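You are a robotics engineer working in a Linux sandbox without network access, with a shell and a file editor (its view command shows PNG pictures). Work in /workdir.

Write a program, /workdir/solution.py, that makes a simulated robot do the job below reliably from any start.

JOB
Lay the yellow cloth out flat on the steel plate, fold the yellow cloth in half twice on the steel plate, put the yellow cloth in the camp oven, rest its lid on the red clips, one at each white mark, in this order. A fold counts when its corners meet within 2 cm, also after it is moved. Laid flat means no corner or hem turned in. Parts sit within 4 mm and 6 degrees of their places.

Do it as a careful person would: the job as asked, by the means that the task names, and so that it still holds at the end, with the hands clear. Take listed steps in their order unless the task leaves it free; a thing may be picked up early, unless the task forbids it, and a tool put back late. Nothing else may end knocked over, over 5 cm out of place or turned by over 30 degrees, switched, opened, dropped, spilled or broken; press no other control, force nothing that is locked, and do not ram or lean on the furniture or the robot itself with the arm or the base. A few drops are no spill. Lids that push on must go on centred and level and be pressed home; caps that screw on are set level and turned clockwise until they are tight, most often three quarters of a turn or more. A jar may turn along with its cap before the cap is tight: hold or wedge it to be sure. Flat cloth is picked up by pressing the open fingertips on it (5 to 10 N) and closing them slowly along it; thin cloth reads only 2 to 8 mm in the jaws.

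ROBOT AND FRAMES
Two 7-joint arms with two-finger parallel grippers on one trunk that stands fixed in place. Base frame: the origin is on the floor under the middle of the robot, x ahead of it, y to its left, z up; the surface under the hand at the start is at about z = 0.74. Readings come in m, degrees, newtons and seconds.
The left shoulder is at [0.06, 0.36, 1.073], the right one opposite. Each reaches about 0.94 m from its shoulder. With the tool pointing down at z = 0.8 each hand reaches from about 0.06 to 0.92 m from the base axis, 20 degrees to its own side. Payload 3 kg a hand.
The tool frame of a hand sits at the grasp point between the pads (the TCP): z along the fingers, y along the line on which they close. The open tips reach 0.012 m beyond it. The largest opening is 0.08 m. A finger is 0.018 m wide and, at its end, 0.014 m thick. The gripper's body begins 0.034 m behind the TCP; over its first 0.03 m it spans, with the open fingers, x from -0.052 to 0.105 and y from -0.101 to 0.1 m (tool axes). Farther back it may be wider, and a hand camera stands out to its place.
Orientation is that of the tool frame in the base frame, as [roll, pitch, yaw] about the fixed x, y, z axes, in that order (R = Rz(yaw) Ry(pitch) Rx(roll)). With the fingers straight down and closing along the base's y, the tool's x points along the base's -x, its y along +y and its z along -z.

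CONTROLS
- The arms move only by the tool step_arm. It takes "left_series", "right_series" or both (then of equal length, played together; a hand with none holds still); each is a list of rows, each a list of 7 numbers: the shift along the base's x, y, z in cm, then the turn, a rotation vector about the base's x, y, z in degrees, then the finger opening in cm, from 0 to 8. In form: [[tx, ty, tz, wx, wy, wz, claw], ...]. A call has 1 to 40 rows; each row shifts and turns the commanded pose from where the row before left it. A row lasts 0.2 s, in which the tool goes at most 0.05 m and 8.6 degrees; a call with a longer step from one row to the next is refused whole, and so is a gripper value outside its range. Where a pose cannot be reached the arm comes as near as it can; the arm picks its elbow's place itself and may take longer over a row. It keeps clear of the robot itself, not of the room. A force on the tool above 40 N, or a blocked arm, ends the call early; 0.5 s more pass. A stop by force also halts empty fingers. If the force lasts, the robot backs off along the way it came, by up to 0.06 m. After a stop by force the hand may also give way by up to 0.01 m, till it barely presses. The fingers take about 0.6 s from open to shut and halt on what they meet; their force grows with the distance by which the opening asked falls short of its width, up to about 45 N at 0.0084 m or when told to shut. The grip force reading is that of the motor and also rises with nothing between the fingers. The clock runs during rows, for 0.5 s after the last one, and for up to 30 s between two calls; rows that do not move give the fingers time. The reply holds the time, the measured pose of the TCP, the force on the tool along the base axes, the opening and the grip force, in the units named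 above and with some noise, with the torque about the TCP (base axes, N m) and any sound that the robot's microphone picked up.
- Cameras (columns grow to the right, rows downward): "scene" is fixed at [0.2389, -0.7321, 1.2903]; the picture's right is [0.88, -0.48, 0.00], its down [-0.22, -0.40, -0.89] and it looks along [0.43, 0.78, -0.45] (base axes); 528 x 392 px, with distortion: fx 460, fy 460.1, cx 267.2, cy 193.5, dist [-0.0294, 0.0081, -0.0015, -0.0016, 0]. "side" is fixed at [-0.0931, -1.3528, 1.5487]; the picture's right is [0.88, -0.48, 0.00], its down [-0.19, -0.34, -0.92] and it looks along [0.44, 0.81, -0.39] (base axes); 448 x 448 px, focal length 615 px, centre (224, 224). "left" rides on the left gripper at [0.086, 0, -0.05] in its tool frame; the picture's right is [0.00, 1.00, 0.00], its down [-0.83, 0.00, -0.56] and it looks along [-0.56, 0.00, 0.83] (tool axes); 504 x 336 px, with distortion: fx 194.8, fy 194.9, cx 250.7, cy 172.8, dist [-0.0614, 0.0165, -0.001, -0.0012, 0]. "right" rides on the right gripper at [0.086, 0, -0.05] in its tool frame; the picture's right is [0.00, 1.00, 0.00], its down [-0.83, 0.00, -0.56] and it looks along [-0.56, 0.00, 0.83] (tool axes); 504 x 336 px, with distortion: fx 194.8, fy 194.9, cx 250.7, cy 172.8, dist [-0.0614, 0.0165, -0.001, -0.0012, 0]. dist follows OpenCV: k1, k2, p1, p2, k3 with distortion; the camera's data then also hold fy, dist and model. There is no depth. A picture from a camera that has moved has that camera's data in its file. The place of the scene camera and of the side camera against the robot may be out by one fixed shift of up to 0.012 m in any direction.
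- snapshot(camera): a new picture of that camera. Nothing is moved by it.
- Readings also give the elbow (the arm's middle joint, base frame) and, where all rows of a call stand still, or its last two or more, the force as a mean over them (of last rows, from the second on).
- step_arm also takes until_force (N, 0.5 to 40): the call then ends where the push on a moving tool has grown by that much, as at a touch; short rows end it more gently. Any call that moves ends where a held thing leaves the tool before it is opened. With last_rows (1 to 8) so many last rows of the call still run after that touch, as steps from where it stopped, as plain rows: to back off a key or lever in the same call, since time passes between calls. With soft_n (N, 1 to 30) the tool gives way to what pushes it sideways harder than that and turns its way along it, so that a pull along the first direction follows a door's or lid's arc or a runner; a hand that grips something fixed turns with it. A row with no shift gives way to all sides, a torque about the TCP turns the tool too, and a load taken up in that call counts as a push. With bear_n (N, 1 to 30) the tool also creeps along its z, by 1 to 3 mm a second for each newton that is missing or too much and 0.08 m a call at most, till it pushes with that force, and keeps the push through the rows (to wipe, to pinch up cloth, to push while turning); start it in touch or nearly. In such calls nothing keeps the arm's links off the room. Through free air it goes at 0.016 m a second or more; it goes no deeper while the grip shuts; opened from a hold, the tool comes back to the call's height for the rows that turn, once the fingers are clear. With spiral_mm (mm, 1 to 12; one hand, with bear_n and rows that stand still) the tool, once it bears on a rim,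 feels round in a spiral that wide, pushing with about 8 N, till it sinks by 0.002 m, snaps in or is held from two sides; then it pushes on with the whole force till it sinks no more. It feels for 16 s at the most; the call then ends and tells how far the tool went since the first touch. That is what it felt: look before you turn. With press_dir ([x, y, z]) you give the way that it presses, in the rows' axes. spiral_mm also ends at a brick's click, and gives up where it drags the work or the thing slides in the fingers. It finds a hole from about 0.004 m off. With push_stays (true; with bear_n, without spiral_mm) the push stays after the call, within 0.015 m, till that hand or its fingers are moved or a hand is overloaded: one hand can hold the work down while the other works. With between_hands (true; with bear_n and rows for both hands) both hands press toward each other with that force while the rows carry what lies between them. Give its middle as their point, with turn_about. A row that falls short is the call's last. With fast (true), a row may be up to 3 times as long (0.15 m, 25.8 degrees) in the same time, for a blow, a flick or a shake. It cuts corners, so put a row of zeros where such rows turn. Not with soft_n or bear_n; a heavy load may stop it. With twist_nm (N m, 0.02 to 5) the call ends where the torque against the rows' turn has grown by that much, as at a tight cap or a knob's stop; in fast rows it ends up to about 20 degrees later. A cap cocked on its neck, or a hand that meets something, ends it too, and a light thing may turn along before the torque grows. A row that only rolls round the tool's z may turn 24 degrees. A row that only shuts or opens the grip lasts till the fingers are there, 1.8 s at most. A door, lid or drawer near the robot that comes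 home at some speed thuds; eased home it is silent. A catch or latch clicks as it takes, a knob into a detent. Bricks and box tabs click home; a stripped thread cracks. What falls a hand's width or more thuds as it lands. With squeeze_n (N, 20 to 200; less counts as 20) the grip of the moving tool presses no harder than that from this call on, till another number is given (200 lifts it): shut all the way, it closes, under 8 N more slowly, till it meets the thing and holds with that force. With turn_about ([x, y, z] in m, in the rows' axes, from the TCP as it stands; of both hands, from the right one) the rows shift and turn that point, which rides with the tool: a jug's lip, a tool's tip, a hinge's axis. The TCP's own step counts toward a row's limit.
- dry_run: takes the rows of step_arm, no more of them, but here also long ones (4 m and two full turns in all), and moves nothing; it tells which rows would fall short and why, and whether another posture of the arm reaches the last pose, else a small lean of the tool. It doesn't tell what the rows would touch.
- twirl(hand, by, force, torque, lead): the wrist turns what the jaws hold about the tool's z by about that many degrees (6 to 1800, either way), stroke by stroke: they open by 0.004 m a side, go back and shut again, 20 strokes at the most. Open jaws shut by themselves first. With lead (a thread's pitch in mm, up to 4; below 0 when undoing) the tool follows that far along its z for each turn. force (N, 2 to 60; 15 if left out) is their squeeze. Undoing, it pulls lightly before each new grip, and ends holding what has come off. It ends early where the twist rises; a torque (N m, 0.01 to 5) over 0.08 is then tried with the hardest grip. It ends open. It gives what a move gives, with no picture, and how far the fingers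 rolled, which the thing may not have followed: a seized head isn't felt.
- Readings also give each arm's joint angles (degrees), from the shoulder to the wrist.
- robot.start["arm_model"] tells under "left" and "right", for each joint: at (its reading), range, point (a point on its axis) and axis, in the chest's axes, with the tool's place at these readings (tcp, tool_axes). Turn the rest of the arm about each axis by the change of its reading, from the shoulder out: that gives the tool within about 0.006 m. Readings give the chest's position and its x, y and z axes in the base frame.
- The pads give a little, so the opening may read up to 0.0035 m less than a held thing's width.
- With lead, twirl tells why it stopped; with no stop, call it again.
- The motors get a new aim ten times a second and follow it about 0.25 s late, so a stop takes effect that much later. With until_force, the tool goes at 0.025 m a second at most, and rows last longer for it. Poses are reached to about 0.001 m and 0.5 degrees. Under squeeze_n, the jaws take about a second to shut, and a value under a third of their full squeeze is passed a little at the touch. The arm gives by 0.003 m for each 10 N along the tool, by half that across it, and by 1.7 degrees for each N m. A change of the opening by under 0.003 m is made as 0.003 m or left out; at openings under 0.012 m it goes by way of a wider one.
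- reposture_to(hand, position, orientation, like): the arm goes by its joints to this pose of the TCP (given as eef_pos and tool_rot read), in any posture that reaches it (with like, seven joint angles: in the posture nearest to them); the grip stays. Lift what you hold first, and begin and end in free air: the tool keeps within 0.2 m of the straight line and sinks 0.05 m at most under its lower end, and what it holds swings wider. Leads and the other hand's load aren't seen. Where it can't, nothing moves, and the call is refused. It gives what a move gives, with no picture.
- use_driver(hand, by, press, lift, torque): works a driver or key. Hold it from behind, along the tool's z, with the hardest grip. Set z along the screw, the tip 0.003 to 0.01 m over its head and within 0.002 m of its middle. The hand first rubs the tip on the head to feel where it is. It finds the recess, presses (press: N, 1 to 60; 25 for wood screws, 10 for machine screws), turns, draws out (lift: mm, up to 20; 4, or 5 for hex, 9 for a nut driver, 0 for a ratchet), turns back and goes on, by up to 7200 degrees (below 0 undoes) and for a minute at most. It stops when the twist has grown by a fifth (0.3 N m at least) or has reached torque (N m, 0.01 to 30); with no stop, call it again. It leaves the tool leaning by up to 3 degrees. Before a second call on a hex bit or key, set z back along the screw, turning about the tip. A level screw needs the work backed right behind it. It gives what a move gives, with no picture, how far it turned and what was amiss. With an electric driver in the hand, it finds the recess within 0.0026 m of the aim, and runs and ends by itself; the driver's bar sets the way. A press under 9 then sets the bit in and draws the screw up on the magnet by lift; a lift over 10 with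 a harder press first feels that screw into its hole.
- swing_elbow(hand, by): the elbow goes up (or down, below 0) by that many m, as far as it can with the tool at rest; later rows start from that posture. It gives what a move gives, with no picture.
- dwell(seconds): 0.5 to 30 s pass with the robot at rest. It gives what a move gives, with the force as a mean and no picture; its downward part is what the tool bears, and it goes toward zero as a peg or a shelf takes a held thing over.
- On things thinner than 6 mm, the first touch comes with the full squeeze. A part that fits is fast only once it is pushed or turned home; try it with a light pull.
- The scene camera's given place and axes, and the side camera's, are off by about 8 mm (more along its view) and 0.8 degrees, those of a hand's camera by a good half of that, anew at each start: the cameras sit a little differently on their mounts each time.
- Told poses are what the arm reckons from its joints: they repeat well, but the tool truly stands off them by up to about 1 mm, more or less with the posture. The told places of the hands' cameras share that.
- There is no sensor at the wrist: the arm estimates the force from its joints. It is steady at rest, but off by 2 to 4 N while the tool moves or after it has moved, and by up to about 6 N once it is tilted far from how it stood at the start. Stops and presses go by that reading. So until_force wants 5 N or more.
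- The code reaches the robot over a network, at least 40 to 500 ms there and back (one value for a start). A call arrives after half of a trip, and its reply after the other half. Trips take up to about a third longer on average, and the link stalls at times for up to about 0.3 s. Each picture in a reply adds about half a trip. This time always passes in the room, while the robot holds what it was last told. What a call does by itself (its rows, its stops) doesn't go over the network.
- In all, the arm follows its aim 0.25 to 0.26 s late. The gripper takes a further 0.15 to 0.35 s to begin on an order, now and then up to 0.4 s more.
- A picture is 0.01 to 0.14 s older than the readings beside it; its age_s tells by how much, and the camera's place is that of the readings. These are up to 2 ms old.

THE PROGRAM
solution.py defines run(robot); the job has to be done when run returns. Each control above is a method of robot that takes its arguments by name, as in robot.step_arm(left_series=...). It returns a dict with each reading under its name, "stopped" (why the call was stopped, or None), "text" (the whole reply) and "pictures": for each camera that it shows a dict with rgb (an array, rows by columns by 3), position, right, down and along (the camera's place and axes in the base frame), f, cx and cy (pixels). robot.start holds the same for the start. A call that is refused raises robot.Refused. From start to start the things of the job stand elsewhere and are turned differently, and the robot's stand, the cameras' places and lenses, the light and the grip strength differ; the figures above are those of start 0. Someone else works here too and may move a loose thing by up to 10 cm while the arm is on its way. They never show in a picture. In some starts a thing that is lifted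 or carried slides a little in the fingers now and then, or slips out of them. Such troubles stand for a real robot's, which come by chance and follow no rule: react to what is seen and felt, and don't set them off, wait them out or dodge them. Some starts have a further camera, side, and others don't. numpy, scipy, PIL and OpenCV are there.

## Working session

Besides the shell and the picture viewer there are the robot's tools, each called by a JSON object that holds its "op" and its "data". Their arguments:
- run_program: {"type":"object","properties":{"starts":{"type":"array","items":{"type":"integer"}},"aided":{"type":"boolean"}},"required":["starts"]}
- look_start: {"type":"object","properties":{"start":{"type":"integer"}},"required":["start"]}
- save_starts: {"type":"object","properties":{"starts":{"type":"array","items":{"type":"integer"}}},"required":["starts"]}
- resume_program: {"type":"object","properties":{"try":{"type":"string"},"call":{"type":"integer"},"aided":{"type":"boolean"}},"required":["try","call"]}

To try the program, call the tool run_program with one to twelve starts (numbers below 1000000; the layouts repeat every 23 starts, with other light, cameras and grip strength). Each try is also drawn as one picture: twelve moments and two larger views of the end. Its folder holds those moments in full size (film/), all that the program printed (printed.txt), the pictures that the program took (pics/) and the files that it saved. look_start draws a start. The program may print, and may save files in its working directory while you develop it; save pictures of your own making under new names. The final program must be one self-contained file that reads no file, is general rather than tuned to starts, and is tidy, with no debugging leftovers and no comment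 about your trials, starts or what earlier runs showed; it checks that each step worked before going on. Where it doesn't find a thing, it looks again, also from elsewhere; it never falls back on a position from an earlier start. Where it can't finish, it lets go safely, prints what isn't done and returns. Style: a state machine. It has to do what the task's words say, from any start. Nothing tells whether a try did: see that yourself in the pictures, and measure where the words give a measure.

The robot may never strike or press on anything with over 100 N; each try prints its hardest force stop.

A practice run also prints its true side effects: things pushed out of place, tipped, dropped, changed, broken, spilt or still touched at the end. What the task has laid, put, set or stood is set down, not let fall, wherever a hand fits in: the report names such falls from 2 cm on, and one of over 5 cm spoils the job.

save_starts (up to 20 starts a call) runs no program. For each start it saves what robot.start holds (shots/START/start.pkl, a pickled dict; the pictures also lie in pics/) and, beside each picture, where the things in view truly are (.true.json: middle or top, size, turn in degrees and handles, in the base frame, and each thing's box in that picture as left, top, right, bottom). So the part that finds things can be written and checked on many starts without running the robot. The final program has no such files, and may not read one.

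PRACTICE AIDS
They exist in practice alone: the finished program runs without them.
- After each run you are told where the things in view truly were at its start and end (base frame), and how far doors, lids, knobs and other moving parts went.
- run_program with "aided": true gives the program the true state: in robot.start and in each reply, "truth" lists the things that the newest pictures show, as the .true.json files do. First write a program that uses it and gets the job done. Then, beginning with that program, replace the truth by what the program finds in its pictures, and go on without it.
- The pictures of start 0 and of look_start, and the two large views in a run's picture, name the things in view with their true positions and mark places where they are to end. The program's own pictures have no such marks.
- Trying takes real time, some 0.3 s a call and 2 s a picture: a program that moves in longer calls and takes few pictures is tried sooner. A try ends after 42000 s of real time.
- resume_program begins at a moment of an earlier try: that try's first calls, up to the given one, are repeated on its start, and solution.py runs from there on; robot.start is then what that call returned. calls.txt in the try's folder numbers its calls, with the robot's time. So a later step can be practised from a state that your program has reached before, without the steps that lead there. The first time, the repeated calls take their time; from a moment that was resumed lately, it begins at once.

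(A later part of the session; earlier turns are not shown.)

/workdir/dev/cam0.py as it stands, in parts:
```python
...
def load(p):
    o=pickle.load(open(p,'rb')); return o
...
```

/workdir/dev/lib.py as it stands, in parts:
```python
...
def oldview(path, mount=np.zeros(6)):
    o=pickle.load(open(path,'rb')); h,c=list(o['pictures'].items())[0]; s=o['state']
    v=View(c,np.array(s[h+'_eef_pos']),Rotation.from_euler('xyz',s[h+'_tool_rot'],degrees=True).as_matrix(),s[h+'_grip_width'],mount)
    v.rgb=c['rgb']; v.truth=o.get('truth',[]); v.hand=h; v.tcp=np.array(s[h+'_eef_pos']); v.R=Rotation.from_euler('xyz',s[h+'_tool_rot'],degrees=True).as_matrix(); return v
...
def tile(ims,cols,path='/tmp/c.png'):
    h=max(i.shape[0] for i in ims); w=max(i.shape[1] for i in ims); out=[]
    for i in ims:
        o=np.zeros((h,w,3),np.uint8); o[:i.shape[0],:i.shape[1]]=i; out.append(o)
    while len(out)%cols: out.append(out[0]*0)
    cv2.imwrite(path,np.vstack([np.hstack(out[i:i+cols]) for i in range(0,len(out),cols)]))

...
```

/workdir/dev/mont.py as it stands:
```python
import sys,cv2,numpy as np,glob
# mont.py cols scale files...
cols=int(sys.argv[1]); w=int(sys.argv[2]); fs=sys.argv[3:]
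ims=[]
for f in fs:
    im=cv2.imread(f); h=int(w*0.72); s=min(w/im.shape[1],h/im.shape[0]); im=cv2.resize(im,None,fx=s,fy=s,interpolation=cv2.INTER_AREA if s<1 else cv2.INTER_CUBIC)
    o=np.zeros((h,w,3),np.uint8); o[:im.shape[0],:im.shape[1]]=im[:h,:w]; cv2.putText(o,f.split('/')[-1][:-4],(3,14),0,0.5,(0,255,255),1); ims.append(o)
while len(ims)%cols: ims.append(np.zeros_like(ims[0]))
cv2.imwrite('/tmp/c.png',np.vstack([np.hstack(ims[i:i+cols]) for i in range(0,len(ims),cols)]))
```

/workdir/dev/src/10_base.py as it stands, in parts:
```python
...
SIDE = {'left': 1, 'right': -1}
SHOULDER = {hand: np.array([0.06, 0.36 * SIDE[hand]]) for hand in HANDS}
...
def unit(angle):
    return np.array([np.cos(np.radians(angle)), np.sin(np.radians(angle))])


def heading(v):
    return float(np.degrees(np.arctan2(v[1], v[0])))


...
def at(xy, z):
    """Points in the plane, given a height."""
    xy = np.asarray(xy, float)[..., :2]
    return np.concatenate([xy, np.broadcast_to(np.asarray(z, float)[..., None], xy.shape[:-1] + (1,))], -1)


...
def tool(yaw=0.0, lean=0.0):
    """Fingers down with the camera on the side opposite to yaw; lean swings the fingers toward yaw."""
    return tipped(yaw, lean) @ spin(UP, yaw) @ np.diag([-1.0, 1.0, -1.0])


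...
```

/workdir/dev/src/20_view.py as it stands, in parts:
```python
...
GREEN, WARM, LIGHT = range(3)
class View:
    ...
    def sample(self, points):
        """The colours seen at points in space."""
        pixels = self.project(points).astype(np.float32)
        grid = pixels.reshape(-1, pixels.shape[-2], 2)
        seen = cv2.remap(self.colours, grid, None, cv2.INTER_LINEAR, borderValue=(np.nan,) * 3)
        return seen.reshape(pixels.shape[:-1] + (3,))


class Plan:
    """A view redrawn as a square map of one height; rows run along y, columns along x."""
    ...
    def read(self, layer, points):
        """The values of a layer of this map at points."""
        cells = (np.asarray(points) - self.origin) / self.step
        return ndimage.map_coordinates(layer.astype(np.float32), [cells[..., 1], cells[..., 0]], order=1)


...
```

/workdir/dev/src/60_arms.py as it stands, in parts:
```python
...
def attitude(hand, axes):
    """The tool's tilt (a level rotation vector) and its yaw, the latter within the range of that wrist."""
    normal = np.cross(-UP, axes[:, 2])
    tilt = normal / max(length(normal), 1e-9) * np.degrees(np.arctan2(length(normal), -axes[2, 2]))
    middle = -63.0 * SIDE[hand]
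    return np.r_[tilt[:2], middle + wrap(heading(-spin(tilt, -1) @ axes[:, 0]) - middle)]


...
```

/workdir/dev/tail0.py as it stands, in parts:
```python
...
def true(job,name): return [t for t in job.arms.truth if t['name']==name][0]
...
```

```bash
cd /workdir/dev; ls ../runs/023_start0; cat > /tmp/a.py <<'E'
exec(open('/workdir/dev/lib.py').read())
M=pickle.load(open('/workdir/dev/m023.pkl','rb')); print(type(M), list(M)[:3], M[list(M)[0]])
ims=[]
for s in (0,5):
  for n in ('D','O1','O2','B'):
    o=pickle.load(open('/workdir/runs/023_start%d/%s.pkl'%(s,n),'rb')); c=list(o['pictures'].values())[0]
    ims.append(c['rgb'][:,:,::-1].copy())
tile(ims,4)
E
python3 /tmp/a.py
```

```text
B.pkl
B.png
D.pkl
D.png
H.pkl
H.png
L0.pkl
L0.png
L1.pkl
L1.png
L2.pkl
L2.png
L3.pkl
L3.png
O1.pkl
O1.png
O2.pkl
O2.png
R0.pkl
R0.png
R1.pkl
R1.png
R2.pkl
R2.png
R3.pkl
R3.png
calls.txt
film
film.png
pics
printed.txt
solution.py
<class 'dict'> [0, 1, 2] {'left': array([-0.00089013, -0.00345802,  0.0028049 ,  0.11929829,  0.2855069 ,
       -0.22497216]), 'right': array([ 0.00204007, -0.00108549,  0.00065553, -0.05694934, -0.50666078,
       -0.06286356])}
```

View /tmp/c.png

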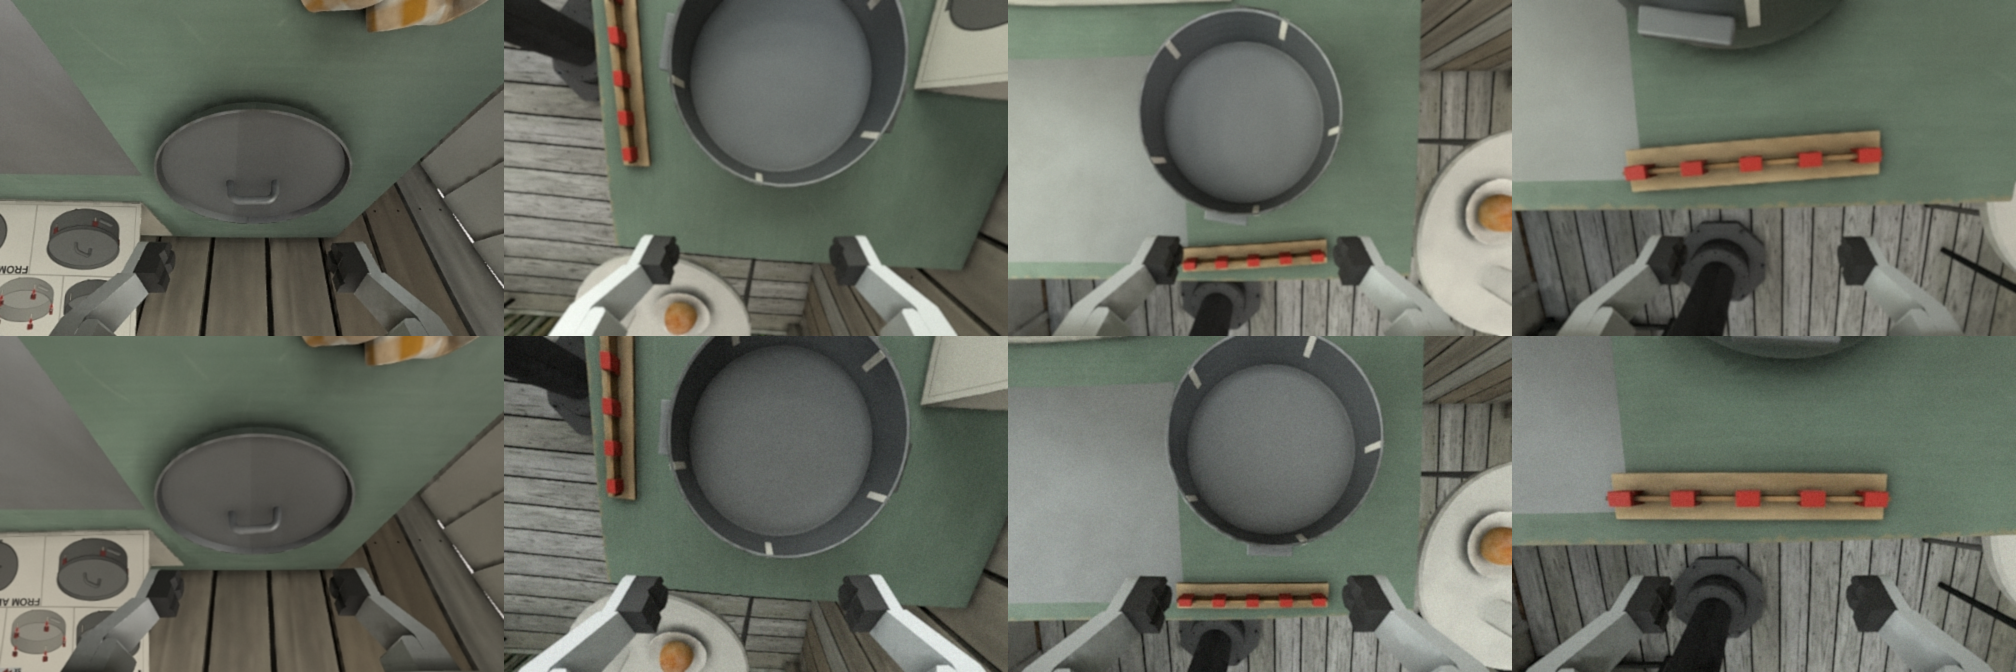

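```bash
cd /workdir; ls pics | head; grep -l "card\|leaflet" dev/exp*.py; ls runs | sed 's/_start.*//' | uniq -c | tr '\n' ' '; ls runs/003_start0 runs/004_start0 2>/dev/null | tr '\n' ' '; python3 - <<'E'
import cv2
im=cv2.imread('/workdir/shots/0/pics/000_scene.png')
cv2.imwrite('/tmp/c.png',cv2.resize(im[55:210,350:528],None,fx=5,fy=5,interpolation=cv2.INTER_CUBIC))
E
```

```text
dev/exp1.py
      1 003       1 004       1 005       1 006       1 007       1 008       1 009       1 010       1 011       1 012       1 013       1 014       1 015       1 016       1 017       1 018       1 019       1 020       1 021       4 022      12 023       3 024      12 025       1 026       8 027      12 028       1 029       1 030      12 031      12 032       1 033       1 034       1 035       1 036       1 037       1 038       1 039       1 040       1 041       1 042       1 043       1 044       1 045       1 046       1 047       1 048       1 049       1 050       1 051 runs/003_start0: calls.txt card_a.pkl card_a.png clips_a.pkl clips_a.png clips_b.pkl clips_b.png clips_c.pkl clips_c.png cloth_a.pkl cloth_a.png cloth_b.pkl cloth_b.png film film.png lid_a.pkl lid_a.png lid_b.pkl lid_b.png oven_a.pkl oven_a.png oven_b.pkl oven_b.png oven_c.pkl oven_c.png pics plate_a.pkl plate_a.png printed.txt scene_a.pkl scene_a.png solution.py  runs/004_start0: a0.pkl a0.png calls.txt film film.png pics printed.txt solution.py 
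```

View /tmp/c.png

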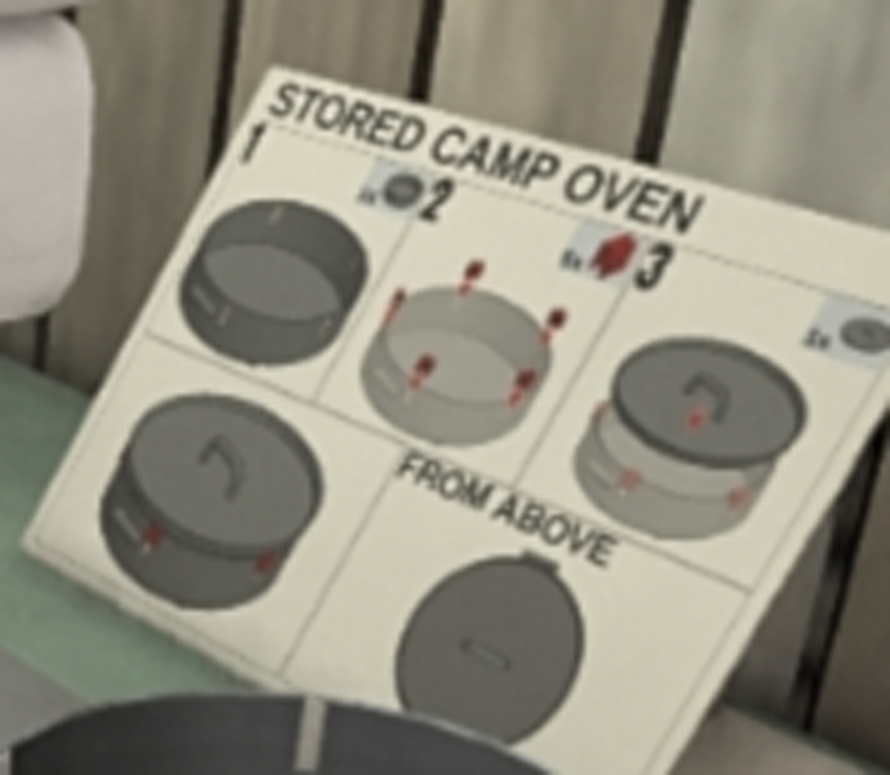

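```bash
cd /workdir/dev; grep -l "rim clip" exp*.py; for f in $(grep -l "rim clip" exp*.py); do echo "#### $f"; cat $f; done; ls ../runs/026_start*; cat ../runs/026_start*/printed.txt | cut -c1-220 | tail -40
```

```text
exp5.py
#### exp5.py
def run(robot):
    b = Bot(robot)
    th=30; h='right'; b.show=(h,)
    def tool(az): return down(az+180,-th)
    def tcp(c,az,ztop,up=0):
        R=tool(az); u=np.array([np.cos(np.radians(az)),np.sin(np.radians(az)),0])
        return np.array([c[0],c[1],ztop+up])-0.0025*u-(0.012+0.0012)*R[:,2]
    def T(n): return [(t['centre'],t['yaw'],t['tilt']) for t in b.last['truth'] if t['name']==n and t['centre'][2]>0.77]
    b.path([{h:([0.66,-0.22,0.92],down(90),3)},{h:([0.697,-0.208,0.88],)},{h:([0.697,-0.208,0.815],)}]); b.hold(h,[0,0,0]); b.say('wall')
    for i in range(4):
        b.go(h,b.pos(h)+[-0.009,0,0],step=0.003); b.say('drag')
    b.hold(h,[3,3,3]); b.say('open'); b.go(h,b.pos(h)+[0,0,0.1]); b.snap(h,'o'); print(T('camp oven')); oc,oy,_=T('camp oven')[0]
    b.path([{h:([0.6,-0.22,0.93],down(170))},{h:(tcp((0.597,-0.22),3,0.765,0.10),tool(3),3.2)}]); print(b.last['right_joint angles'])
    b.go(h,tcp((0.597,-0.22),3,0.765,0.02),step=0.02); b.snap(h,'a1')
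    b.go(h,tcp((0.597,-0.22),3,0.765,-0.004),step=0.002,until_force=5); b.say('touch'); print(tcp((0.597,-0.22),3,0.765),b.last['right_joint angles'])
    b.go(h,b.pos(h)+[0,0,0.001])
    b.hold(h,[0,0,0]); b.say('shut'); b.snap(h,'a2')
    for i in range(3):
        b.go(h,b.pos(h)+[0,0,0.003]); b.say('up')
    b.go(h,b.pos(h)+[0,0,0.03],step=0.01); b.snap(h,'a3'); b.say('up')
    print(T('rim clip'))
    az=-18+oy+90; m=np.array(oc[:2])+0.128*np.array([np.cos(np.radians(az)),np.sin(np.radians(az))])
    b.path([{h:([0.6,-0.22,0.92],)},{h:(tcp(m,az,0.832,0.07),tool(az))},{h:(tcp(m,az,0.832,0.022),)}]); b.say('over'); print(b.last['right_joint angles'], tcp(m,az,0.832,0.022))
    b.snap(h,'a4'); b.snap('scene','a5')
    print(T('rim clip'),m,az)
    b.go(h,tcp(m,az,0.832,-0.004),step=0.003,until_force=5); b.say('touch'); print(tcp(m,az,0.832))
    b.snap(h,'a6')
    b.hold(h,[3,3,3]); b.go(h,b.pos(h)+[-0.01,0,0.04],step=0.01); b.snap(h,'a7')
    print(T('rim clip'))
calls.txt
film
film.png
h0.png
h1.png
log.txt
pics
printed.txt
s0.png
solution.py
v001.pkl
0.142328065180697 0.0019 0.0042 [  1.  -11.7   0.8] [ 0.5 14.2 -0.8] 11.2
Traceback (most recent call last):
  File "solution.py", line 739, in run
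    arms.move(way(-0.04,0.27,s,15),step=0.004); print(s,arms.width('left'),arms.width('right'),arms.force('left'),arms.force('right'),arms.state['right_grasp_force'])
    ~~~~~~~~~^^^^^^^^^^^^^^^^^^^^^^^^^^^^^^^^^
  File "solution.py", line 490, in move
    return self.play(self.rows(ways, step, turn), **options)
           ~~~~~~~~~^^^^^^^^^^^^^^^^^^^^^^^^^^^^^^^^^^^^^^^^
  File "solution.py", line 699, in _p
    try: return _play(self,series,**o)
                ~~~~~^^^^^^^^^^^^^^^^^
  File "solution.py", line 484, in play
    raise Trouble('a move was stopped: ' + stopped)
<run_path>.Trouble: a move was stopped: stopped in row 6 (right hand): the held thing left the tool; the commanded pose is now the measured one
```

```bash
cd /workdir; for r in runs/00[3-9]* runs/01*; do grep -q "rim clip" $r/solution.py && echo $r; done; r=$(for r in runs/00[3-9]* runs/01*; do grep -q "T('rim clip')" $r/solution.py && echo $r; done | tail -1); cut -c1-200 $r/printed.txt; python3 dev/mont.py 3 600 $r/a1.png $r/a2.png $r/a3.png $r/a4.png $r/a6.png $r/a7.png
```

```text
runs/016_start0
runs/017_start0
wall 5.5 r(699 -207 826) w4.9 F(-7 -0 19)
drag 6.8 r(694 -207 822) w5.3 F(9 1 7)
drag 8.2 r(684 -207 821) w5.7 F(10 1 7)
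drag 9.6 r(675 -207 821) w5.3 F(10 2 6)
drag 10.9 r(666 -207 821) w5.3 F(9 2 8)
open 13.8 r(670 -207 828) w29.3 F(2 0 2)
[([0.799, -0.205, 0.786], -98.0, 0)]
[22.8, 18.2, -17.1, 132.7, -87.4, -2.8, -87.1]
STOP stopped in row 12 (right hand): the force on the tool changed by as much as was asked; the commanded pose now lies on the row's line, as far along as the tool got
touch 23.9 r(588 -221 775) w32.7 F(1 -1 -1)
[ 0.58791247 -0.22047626  0.77643154] [6.4, 33.2, 2.5, 120.3, -130.1, 5.2, -45.8]
shut 26.2 r(588 -221 776) w18.2 F(1 -1 -2)
up 27.1 r(588 -221 779) w18.2 F(1 -1 -2)
up 27.8 r(588 -221 782) w18.2 F(0 -1 -2)
up 28.6 r(588 -221 785) w18.2 F(0 -0 -2)
up 29.9 r(588 -221 815) w18.2 F(-0 1 -4)
[([0.598, -0.221, 0.799], -86.0, 1)]
over 33.4 r(906 -257 866) w18.2 F(1 1 -3)
[7.8, 62.1, 1.5, 59.0, -30.2, 36.9, -125.2] [ 0.90586661 -0.25712233  0.86543154]
[([0.914, -0.261, 0.849], -115.0, 1)] [ 0.91404564 -0.26111151] -26.0
STOP stopped in row 6 (right hand): the force on the tool changed by as much as was asked; the commanded pose now lies on the row's line, as far along as the tool got
touch 35.3 r(906 -257 855) w18.2 F(2 -0 -1)
[ 0.90586661 -0.25712233  0.84343154]
[([0.914, -0.261, 0.827], -115.0, 2)]
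```

View /tmp/c.png

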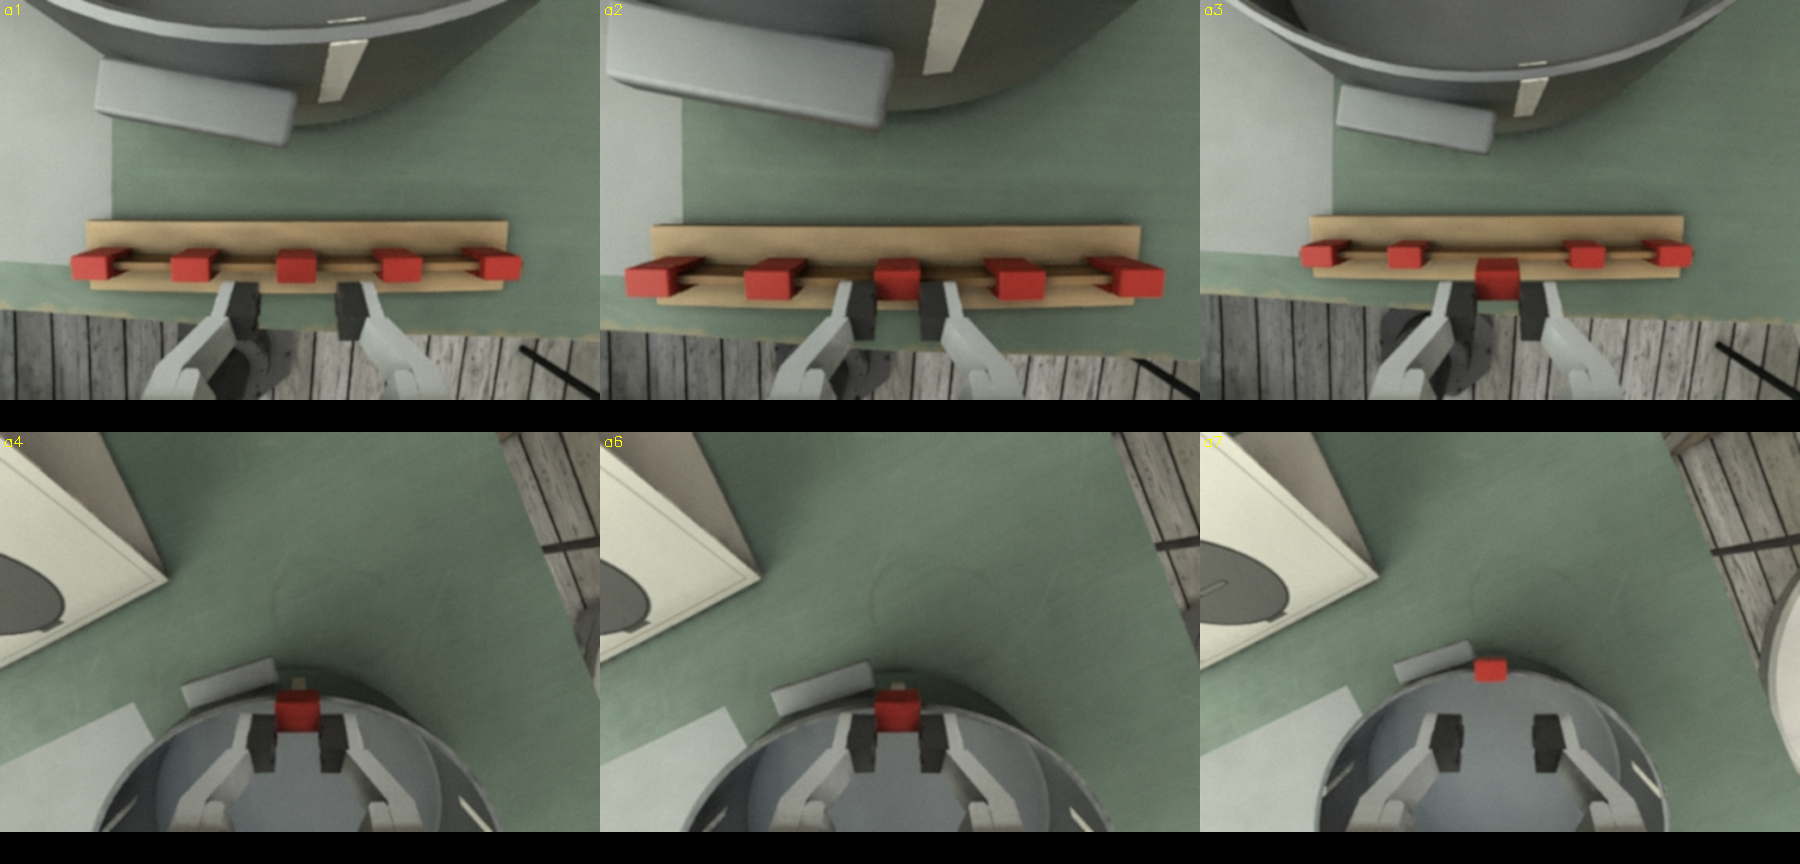

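```bash
cd /workdir; python3 - <<'E'
import cv2,numpy as np
a=cv2.imread('runs/017_start0/a2.png'); b=cv2.imread('runs/003_start0/clips_b.png'); c=cv2.imread('runs/003_start0/clips_c.png');d=cv2.imread('runs/003_start0/clips_a.png')
z=cv2.resize(a[200:266,10:210],None,fx=7.5,fy=7.5,interpolation=cv2.INTER_CUBIC)
r=np.hstack([b,c,d])[:,:1500]
cv2.imwrite('/tmp/c.png',np.vstack([z,r]))
E
```

```text
(no output)
```

View /tmp/c.png

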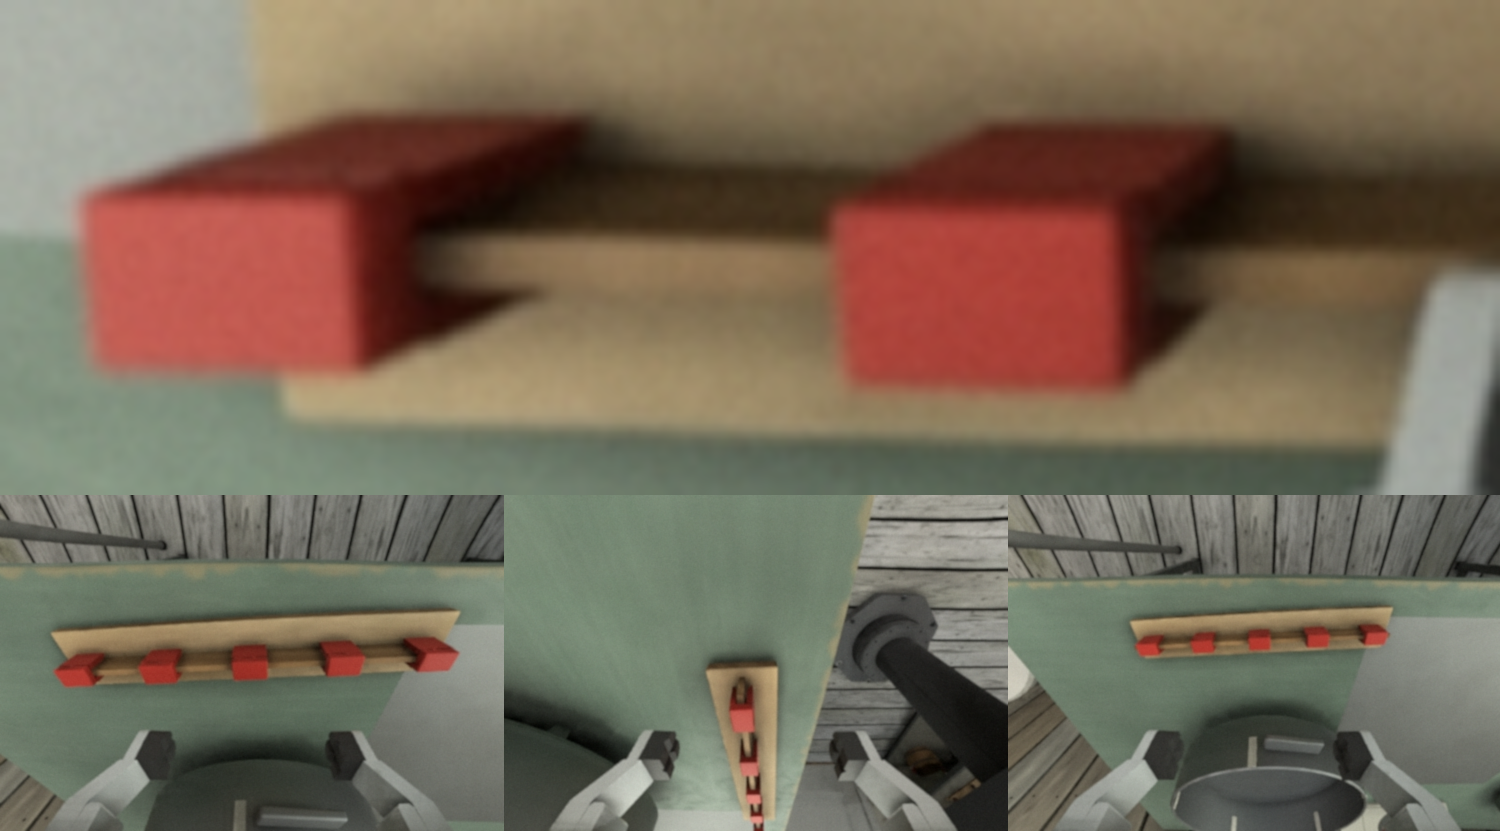

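```bash
cd /workdir/dev; cat > ik.py <<'E'
exec(open('/workdir/dev/lib.py').read())
S0=pickle.load(open('/workdir/shots/0/start.pkl','rb'))
AM=S0['arm_model']
def fk(h,q):
    m=AM[h]; R=np.eye(3); t=np.zeros(3); J=[]
    for j,a in zip(m['joints'],q):
        ax=R@np.array(j['axis']); p=R@np.array(j['point'])+t; J.append((ax,p))
        Q=Rotation.from_rotvec(ax*np.radians(a-j['at'])).as_matrix(); R=Q@R; t=Q@(t-p)+p
    return R@np.array(m['tcp'])+t+[0,0,1.0731], R@np.array(m['tool_axes']).T, J
def ik(h,p,A,seeds=None,margin=3):
    rg=np.array([j['range'] for j in AM[h]['joints']],float); lo,hi=rg[:,0]+margin,rg[:,1]-margin
    lo[3]=max(lo[3],28)
    def res(q):
        x,R,_=fk(h,q); return np.r_[(x-p)*1000,Rotation.from_matrix(R@A.T).as_rotvec(degrees=True)*3]
    def jac(q):
        x,R,J=fk(h,q); return np.array([np.r_[np.cross(ax,x-[0,0,1.0731]-pp)*1000*np.pi/180,ax*3] for ax,pp in J]).T
    best=None
    inward=-SIDE[h]*heading(p[:2]-SHOULDER[h]); roll=inward+SIDE[h]*attitude(h,A)[2]
    for s in seeds or [[inward-o,45,o,70,0,50,np.clip(roll,-200,110)] for o in (0,40,-40)]:
        r=least_squares(res,np.clip(s,lo+.1,hi-.1),jac,bounds=(lo,hi),max_nfev=60)
        if best is None or r.cost<best.cost: best=r
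        if r.cost<0.01: break
    return np.sqrt(2*best.cost),best.x
def truth(s,name):
    d=json.load(open('/workdir/shots/%d/pics/000_scene.true.json'%s)); d=d if isinstance(d,list) else d['things']
    return [t for t in d if t['name']==name]
E
cat > /tmp/a.py <<'E'
exec(open('/workdir/dev/ik.py').read())
print(AM['right'].keys(), AM['right']['joints'][0]); print(fk('right',S0['right_joint angles'])[:2], S0['right_eef_pos'])
for s in range(23):
    o=truth(s,'camp oven')[0]; l=truth(s,'camp oven lid')[0]; b=truth(s,'clip board')[0]; c=np.array(o['centre'][:2]); out=[]
    for drag in (0,0.04):
      cc=c-drag*unit(heading(c-SHOULDER['right']))
      for m in (-18,54,126,-90,198):
        az=m+o['yaw']+90; p=cc+0.128*unit(az); d=az if m in(-18,54,-90) else az-180
        A=tool(d+180,-30); e,q=ik('right',at(p,0.862)-0.0025*at(unit(d),0)-0.0132*A[:,2],A)
        out.append('%3.0f'%e+('/%.0f'%q[2] if m==54 else ''))
      out.append('|')
    print(s,c,o['yaw']+90,*out,l['centre'][:2],l['yaw']+90,b['centre'][:2],b['yaw']+90)
E
python3 /tmp/a.py
```

```text
Traceback (most recent call last):
  File "/tmp/a.py", line 2, in <module>
    print(AM['right'].keys(), AM['right']['joints'][0]); print(fk('right',S0['right_joint angles'])[:2], S0['right_eef_pos'])
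                              ~~~~~~~~~~~^^^^^^^^^^
KeyError: 'joints'
```

```bash
cd /workdir/dev; python3 -c "
import pickle
m=pickle.load(open('/workdir/shots/0/start.pkl','rb'))['arm_model']['right']; print(m)"
```

```text
{'at': [12.73, 5.72, 5.46, 113.68, -0.61, 60.59, 18.49], 'range': [[-164.0, 164.0], [-99.0, 99.0], [-164.0, 164.0], [6.0, 174.0], [-164.0, 164.0], [-33.0, 179.0], [-209.0, 119.0]], 'point': [[0.06, -0.36, 0.0], [0.06, -0.36, 0.0], [0.0907, -0.3531, 0.3144], [0.1687, -0.3274, 0.3062], [0.5248, -0.2094, 0.1898], [0.5248, -0.2094, 0.1898], [0.6083, -0.1815, 0.0828]], 'axis': [[0.0, 0.0, 1.0], [-0.2204, 0.9754, 0.0], [0.0972, 0.022, 0.995], [-0.3118, 0.9501, 0.0095], [0.8265, 0.2761, -0.4905], [-0.3167, 0.9485, 0.0003], [0.0005, 0.0004, -1.0]], 'slides': [False, False, False, False, False, False, False], 'tcp': [0.6083, -0.1814, -0.0172], 'tool_axes': [[-1.0, 0.0004, -0.0005], [0.0004, 1.0, 0.0004], [0.0005, 0.0004, -1.0]]}
```

```bash
cd /workdir/dev; sed -i "s/^AM=S0\['arm_model'\]/AM=S0['arm_model']\nfor m in AM.values():\n    if isinstance(m,dict) and 'at' in m: m['joints']=[{k:m[k][i] for k in ('at','range','point','axis')} for i in range(7)]/" ik.py; time python3 /tmp/a.py
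```

```text
dict_keys(['at', 'range', 'point', 'axis', 'slides', 'tcp', 'tool_axes', 'joints']) {'at': 12.73, 'range': [-164.0, 164.0], 'point': [0.06, -0.36, 0.0], 'axis': [0.0, 0.0, 1.0]}
(array([ 0.60812542, -0.1813262 ,  1.05592708]), array([[-1.00000005e+00,  4.85797195e-04,  2.79760837e-04],
       [ 4.85743994e-04,  9.99999904e-01,  5.24721187e-04],
       [-2.79665962e-04,  5.24657029e-04, -1.00000003e+00]])) [0.6081, -0.1819, 1.0557]
0 [ 0.825 -0.208] -9.0   0   0/58   0   0   0 |   0   0/39   0   0   0 | [0.945, 0.444] 2.0 [0.597, -0.22] 3.0
1 [ 0.84  -0.272] 8.0   5  27/90   0   0   0 |   0  11/90   0   0   0 | [0.941, 0.435] 3.0 [0.611, -0.234] -3.0
2 [ 0.83  -0.287] -4.0   0   4/91   0   0   0 |   0   0/67   0   0   0 | [0.946, 0.441] 1.0 [0.621, -0.227] -2.0
3 [ 0.815 -0.189] -6.0   0   0/59   0   0   0 |   0   0/40   0   0   0 | [0.929, 0.452] -15.0 [0.607, -0.23] 1.0
4 [ 0.817 -0.262] -2.0   0   0/83   0   0   0 |   0   0/59   0   0   0 | [0.921, 0.429] 1.0 [0.606, -0.237] -1.0
5 [ 0.831 -0.255] -3.0   0   4/91   0   0   0 |   0   0/58   0   0   0 | [0.936, 0.443] 8.0 [0.593, -0.22] -1.0
6 [ 0.829 -0.26 ] -4.0   0   2/91   0   0   0 |   0   0/57   0   0   0 | [0.935, 0.426] -4.0 [0.602, -0.23] 0.0
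7 [ 0.83  -0.256] 2.0   0  11/91   0   0   0 |   0   0/73   0   0   0 | [0.923, 0.426] 4.0 [0.597, -0.239] 1.0
8 [ 0.834 -0.254] 5.0  14  18/91   0   0   0 |   0   2/90   0   0   0 | [0.902, 0.465] -4.0 [0.608, -0.239] -9.0
9 [ 0.806 -0.208] 0.0   0   0/72   0   0   0 |   0   0/53   0   0   0 | [0.945, 0.444] 4.0 [0.602, -0.225] -3.0
10 [ 0.812 -0.21 ] 4.0   0   4/91   0   0   0 |   0   0/63   0   0   0 | [0.922, 0.451] 13.0 [0.613, -0.237] 0.0
11 [ 0.811 -0.261] 0.0   0   0/87   0   0   0 |   0   0/64   0   0   0 | [0.919, 0.459] -4.0 [0.603, -0.234] -7.0
12 [ 0.817 -0.255] -8.0   0   0/56   0   0   0 |   0   0/55   0   0   0 | [0.934, 0.462] 17.0 [0.595, -0.236] 4.0
13 [ 0.81  -0.257] -4.0   0   0/63   0   0   0 |   0   0/51   0   0   0 | [0.943, 0.469] 0.0 [0.605, -0.219] 0.0
14 [ 0.819 -0.235] 1.0   0   3/91   0   0   0 |   0   0/62   0   0   0 | [0.929, 0.455] -2.0 [0.617, -0.23] -3.0
15 [ 0.831 -0.201] 8.0   6  19/91   0   0   0 |   0   2/90   0   0   0 | [0.917, 0.45] 10.0 [0.622, -0.218] 4.0
16 [ 0.821 -0.274] 1.0   0   7/91   0   0   0 |   0   0/71   0   0   0 | [0.933, 0.465] 3.0 [0.624, -0.224] 2.0
17 [ 0.828 -0.233] 7.0  12  17/91   0   0   0 |   0   2/90   0   0   0 | [0.952, 0.46] -16.0 [0.615, -0.223] 6.0
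18 [ 0.819 -0.227] -9.0   0   0/50   0   0   0 |   0   0/41   0   0   0 | [0.933, 0.456] 7.0 [0.598, -0.236] 0.0
19 [ 0.843 -0.197] 5.0  15  22/91   0   0   0 |   0   2/90   0   0   0 | [0.91, 0.46] -7.0 [0.609, -0.238] -6.0
20 [ 0.816 -0.201] 9.0   0   3/2   0   0   0 |   0   0/10   0   0   0 | [0.924, 0.457] 5.0 [0.606, -0.236] 1.0
21 [ 0.805 -0.227] -1.0   0   0/71   0   0   0 |   0   0/51   0   0   0 | [0.949, 0.467] 8.0 [0.609, -0.235] -3.0
22 [ 0.825 -0.282] -14.0   0   0/51   0   0   0 |   0   0/37   0   0   0 | [0.906, 0.435] 4.0 [0.597, -0.237] 0.0
real	0m10.158s
user	0m10.283s
sys	0m0.072s
```

```bash
cd /workdir/dev; cat > /tmp/a.py <<'E'
exec(open('/workdir/dev/lib.py').read())
M=pickle.load(open('/workdir/dev/m023.pkl','rb'))
ims=[]
for s in M:
    v=oldview('/workdir/runs/023_start%d/O2.pkl'%s,M[s]['right']); o=[t for t in v.truth if t['name']=='camp oven'][0]
    c=np.array(o['centre'][:2]); ang=np.arange(0,360,0.5)+o['yaw']+90; r=np.arange(0.100,0.156,0.001)
    P=at(c+r[:,None,None]*unit(ang).T[None],0.832)
    L=v.sample(P)[...,LIGHT]; ims.append(cv2.cvtColor(np.uint8(np.clip(np.nan_to_num(L)*110+140,0,255)),cv2.COLOR_GRAY2BGR))
tile([cv2.resize(i,None,fx=1.2,fy=2,interpolation=cv2.INTER_LINEAR) for i in ims],2)
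E
python3 /tmp/a.py
```

```text
(no output)
```

View /tmp/c.png

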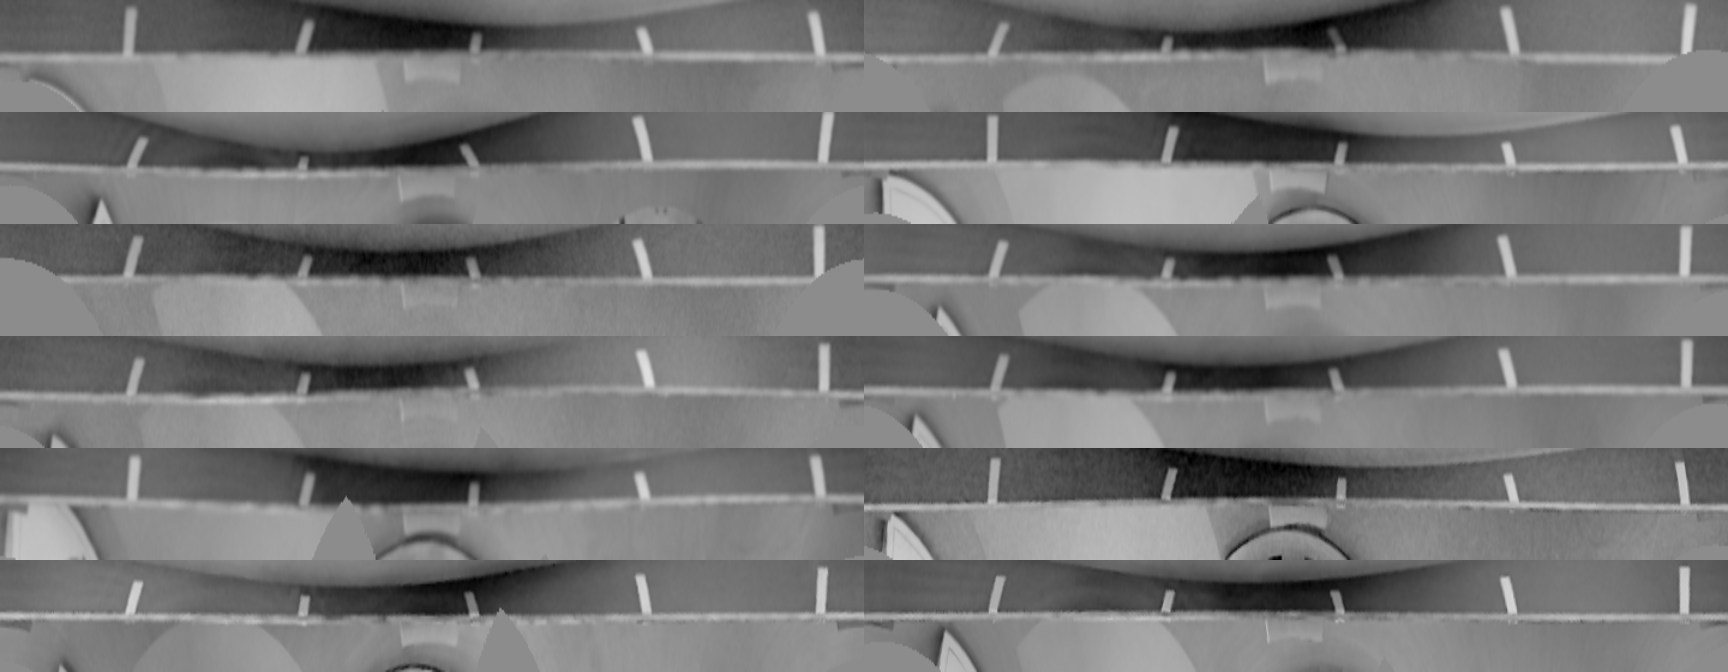

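```bash
cd /workdir/dev; cat > src/50_oven.py <<'E'
# ---------------------------------------------------------------- the oven, its clips and its lid

RIM = 0.128                     # radius of the middle of the oven's wall
RIM_TOP = 0.092                 # heights above the table
RAIL_TOP = 0.025
CLIP = np.array([0.020, 0.013])
CLIP_BACK = 0.005               # how far a clip stands above what it sits on
LID = 0.136


def ring(centre, radius, angles):
    return centre + np.asarray(radius)[..., None] * np.moveaxis(unit(np.asarray(angles)), 0, -1)


def find_circle(view, around, reach, radius, z):
    """The likeliest centre of a circle that is darker within than without."""
    step = 0.002
    plan = Plan(view, around, reach + radius + 0.01, z, step)
    slope = np.nan_to_num(np.dstack(np.gradient(cv2.GaussianBlur(plan.colours[..., LIGHT], (5, 5), 0.9))[::-1]))
    slope /= np.maximum(np.linalg.norm(slope, axis=2, keepdims=True), 0.06)
    ticks = np.arange(-int(radius / step) - 3, int(radius / step) + 4) * step
    spokes = np.dstack(np.meshgrid(ticks, ticks))
    radii = np.maximum(np.linalg.norm(spokes, axis=2, keepdims=True), step)
    band = np.exp(-((radii - radius) / 0.002) ** 2)
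    kernel = np.float32(spokes / radii * band / band.sum())
    score = sum(cv2.filter2D(slope[..., k], -1, kernel[..., k], borderType=cv2.BORDER_CONSTANT) for k in (0, 1))
    score[np.linalg.norm(plan.xy - around, axis=2) > reach] = 0
    return plan.xy[np.unravel_index(np.argmax(score), score.shape)], float(score.max())


def trace_circle(view, centre, radius, z, angles, reach=0.005):
    """Points where it turns lighter outward, near a circle."""
    offsets = np.arange(-reach, reach + 0.0001, 0.00025)
    light = view.sample(at(ring(centre, radius + offsets, angles[:, None]), z))[..., LIGHT]
    rise = ndimage.gaussian_filter1d(np.exp(light), 3, axis=1, order=1)
    good = np.isfinite(rise).all(1)
    rise = np.nan_to_num(rise)
    peak = np.maximum(rise - 0.6 * rise.max(1, keepdims=True), 0)
    peak *= np.abs(offsets - offsets[np.argmax(rise, 1), None]) < 0.002
    good &= rise.max(1) > 0.005
    return ring(centre, radius + (peak @ offsets)[good] / peak.sum(1)[good], angles[good])


def fit_circle(points, centre, radius):
    """Centre and radius of the circle through most of the points, and the share of them that lie on it."""
    def gaps(x):
        return np.linalg.norm(points - x[:2], axis=1) - x[2]

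    x = least_squares(gaps, np.r_[centre, radius], loss='cauchy', f_scale=0.0007).x
    return x[:2], x[2], float(np.mean(np.abs(gaps(x)) < 0.0015))


E
cat > /tmp/a.py <<'E'
exec(open('/workdir/dev/lib.py').read())
M=pickle.load(open('/workdir/dev/m023.pkl','rb'))
for s in M:
  out=[]
  for n in ('O2','O1'):
    o=pickle.load(open('/workdir/runs/023_start%d/%s.pkl'%(s,n),'rb')); pic=o['pictures']['right']
    v=oldview('/workdir/runs/023_start%d/%s.pkl'%(s,n),M[s]['right']); o=[t for t in v.truth if t['name']=='camp oven'][0]
    c=np.array(o['centre'][:2]); g,sc=find_circle(v,np.array([0.8,-0.23]),0.17,0.126,0.832)
    P=trace_circle(v,g,0.126,0.832,np.arange(0,360,2.)); cc,r,sh=fit_circle(P,g,0.126)
    out+=['%.2f'%sc,np.round(1000*(g-c)),np.round(1000*(cc-c),1),'%.1f %.2f %d|'%(1000*r,sh,len(P))]
  print(s,*out,pic.get('model'),np.round(pic['dist'][:2],3),round(pic['f']),pic['rgb'].shape)
E
python3 /tmp/a.py
```

```text
0 0.91 [-1.  2.] [0.5 0.6] 125.9 0.91 178| 0.59 [-1.  2.] [0.2 0.7] 125.7 0.96 118| radial [-0.061  0.016] 195 (336, 504, 3)
1 0.82 [0. 0.] [1.2 0.2] 125.9 0.94 161| 0.83 [0. 2.] [0.7 1.2] 126.0 0.96 171| radial [-0.061  0.016] 195 (336, 504, 3)
2 0.90 [-2.  3.] [-1.   2.2] 126.1 0.96 178| 0.83 [-2.  3.] [-1.  1.] 126.1 0.95 168| radial [-0.061  0.016] 195 (336, 504, 3)
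3 0.83 [-3.  1.] [-0.5 -0.6] 125.0 0.93 178| 0.51 [-3.  3.] [-0.8  0.2] 124.9 0.95 113| radial [-0.061  0.016] 195 (336, 504, 3)
5 0.77 [-1.  1.] [-0.3 -0.4] 126.0 0.93 153| 0.67 [-1.  1.] [0.  0.5] 125.8 0.96 139| radial [-0.061  0.016] 195 (336, 504, 3)
6 0.87 [-3.  0.] [-0.8  0.5] 125.8 0.96 177| 0.74 [-3.  2.] [-0.8  1. ] 125.7 0.97 149| radial [-0.061  0.016] 195 (336, 504, 3)
7 0.86 [0. 2.] [0.5 2.2] 126.9 0.94 177| 0.72 [2. 0.] [2.3 0.8] 127.8 0.95 151| radial [-0.061  0.016] 195 (336, 504, 3)
8 0.90 [-2.  2.] [-1.   1.1] 125.9 0.95 177| 0.77 [-2.  2.] [-0.3  1. ] 125.9 0.95 154| radial [-0.061  0.016] 195 (336, 504, 3)
9 0.83 [-4.  2.] [-2.4  1.2] 125.6 0.96 170| 0.56 [-2.  2.] [-1.6  0.4] 125.7 0.97 116| radial [-0.061  0.016] 195 (336, 504, 3)
10 0.88 [0. 2.] [ 1.6 -0.1] 126.2 0.90 179| 0.55 [2. 4.] [1.9 2.6] 126.2 0.97 119| radial [-0.061  0.016] 195 (336, 504, 3)
11 0.83 [-1.  1.] [-0.8  0.2] 126.8 0.92 171| 0.70 [-1. -1.] [-0.8 -0.6] 126.6 0.97 148| radial [-0.061  0.016] 195 (336, 504, 3)
12 0.88 [-1.  1.] [ 0.3 -0.4] 126.0 0.93 178| 0.69 [-1.  1.] [0.4 0.1] 126.0 0.96 142| radial [-0.061  0.016] 195 (336, 504, 3)
```

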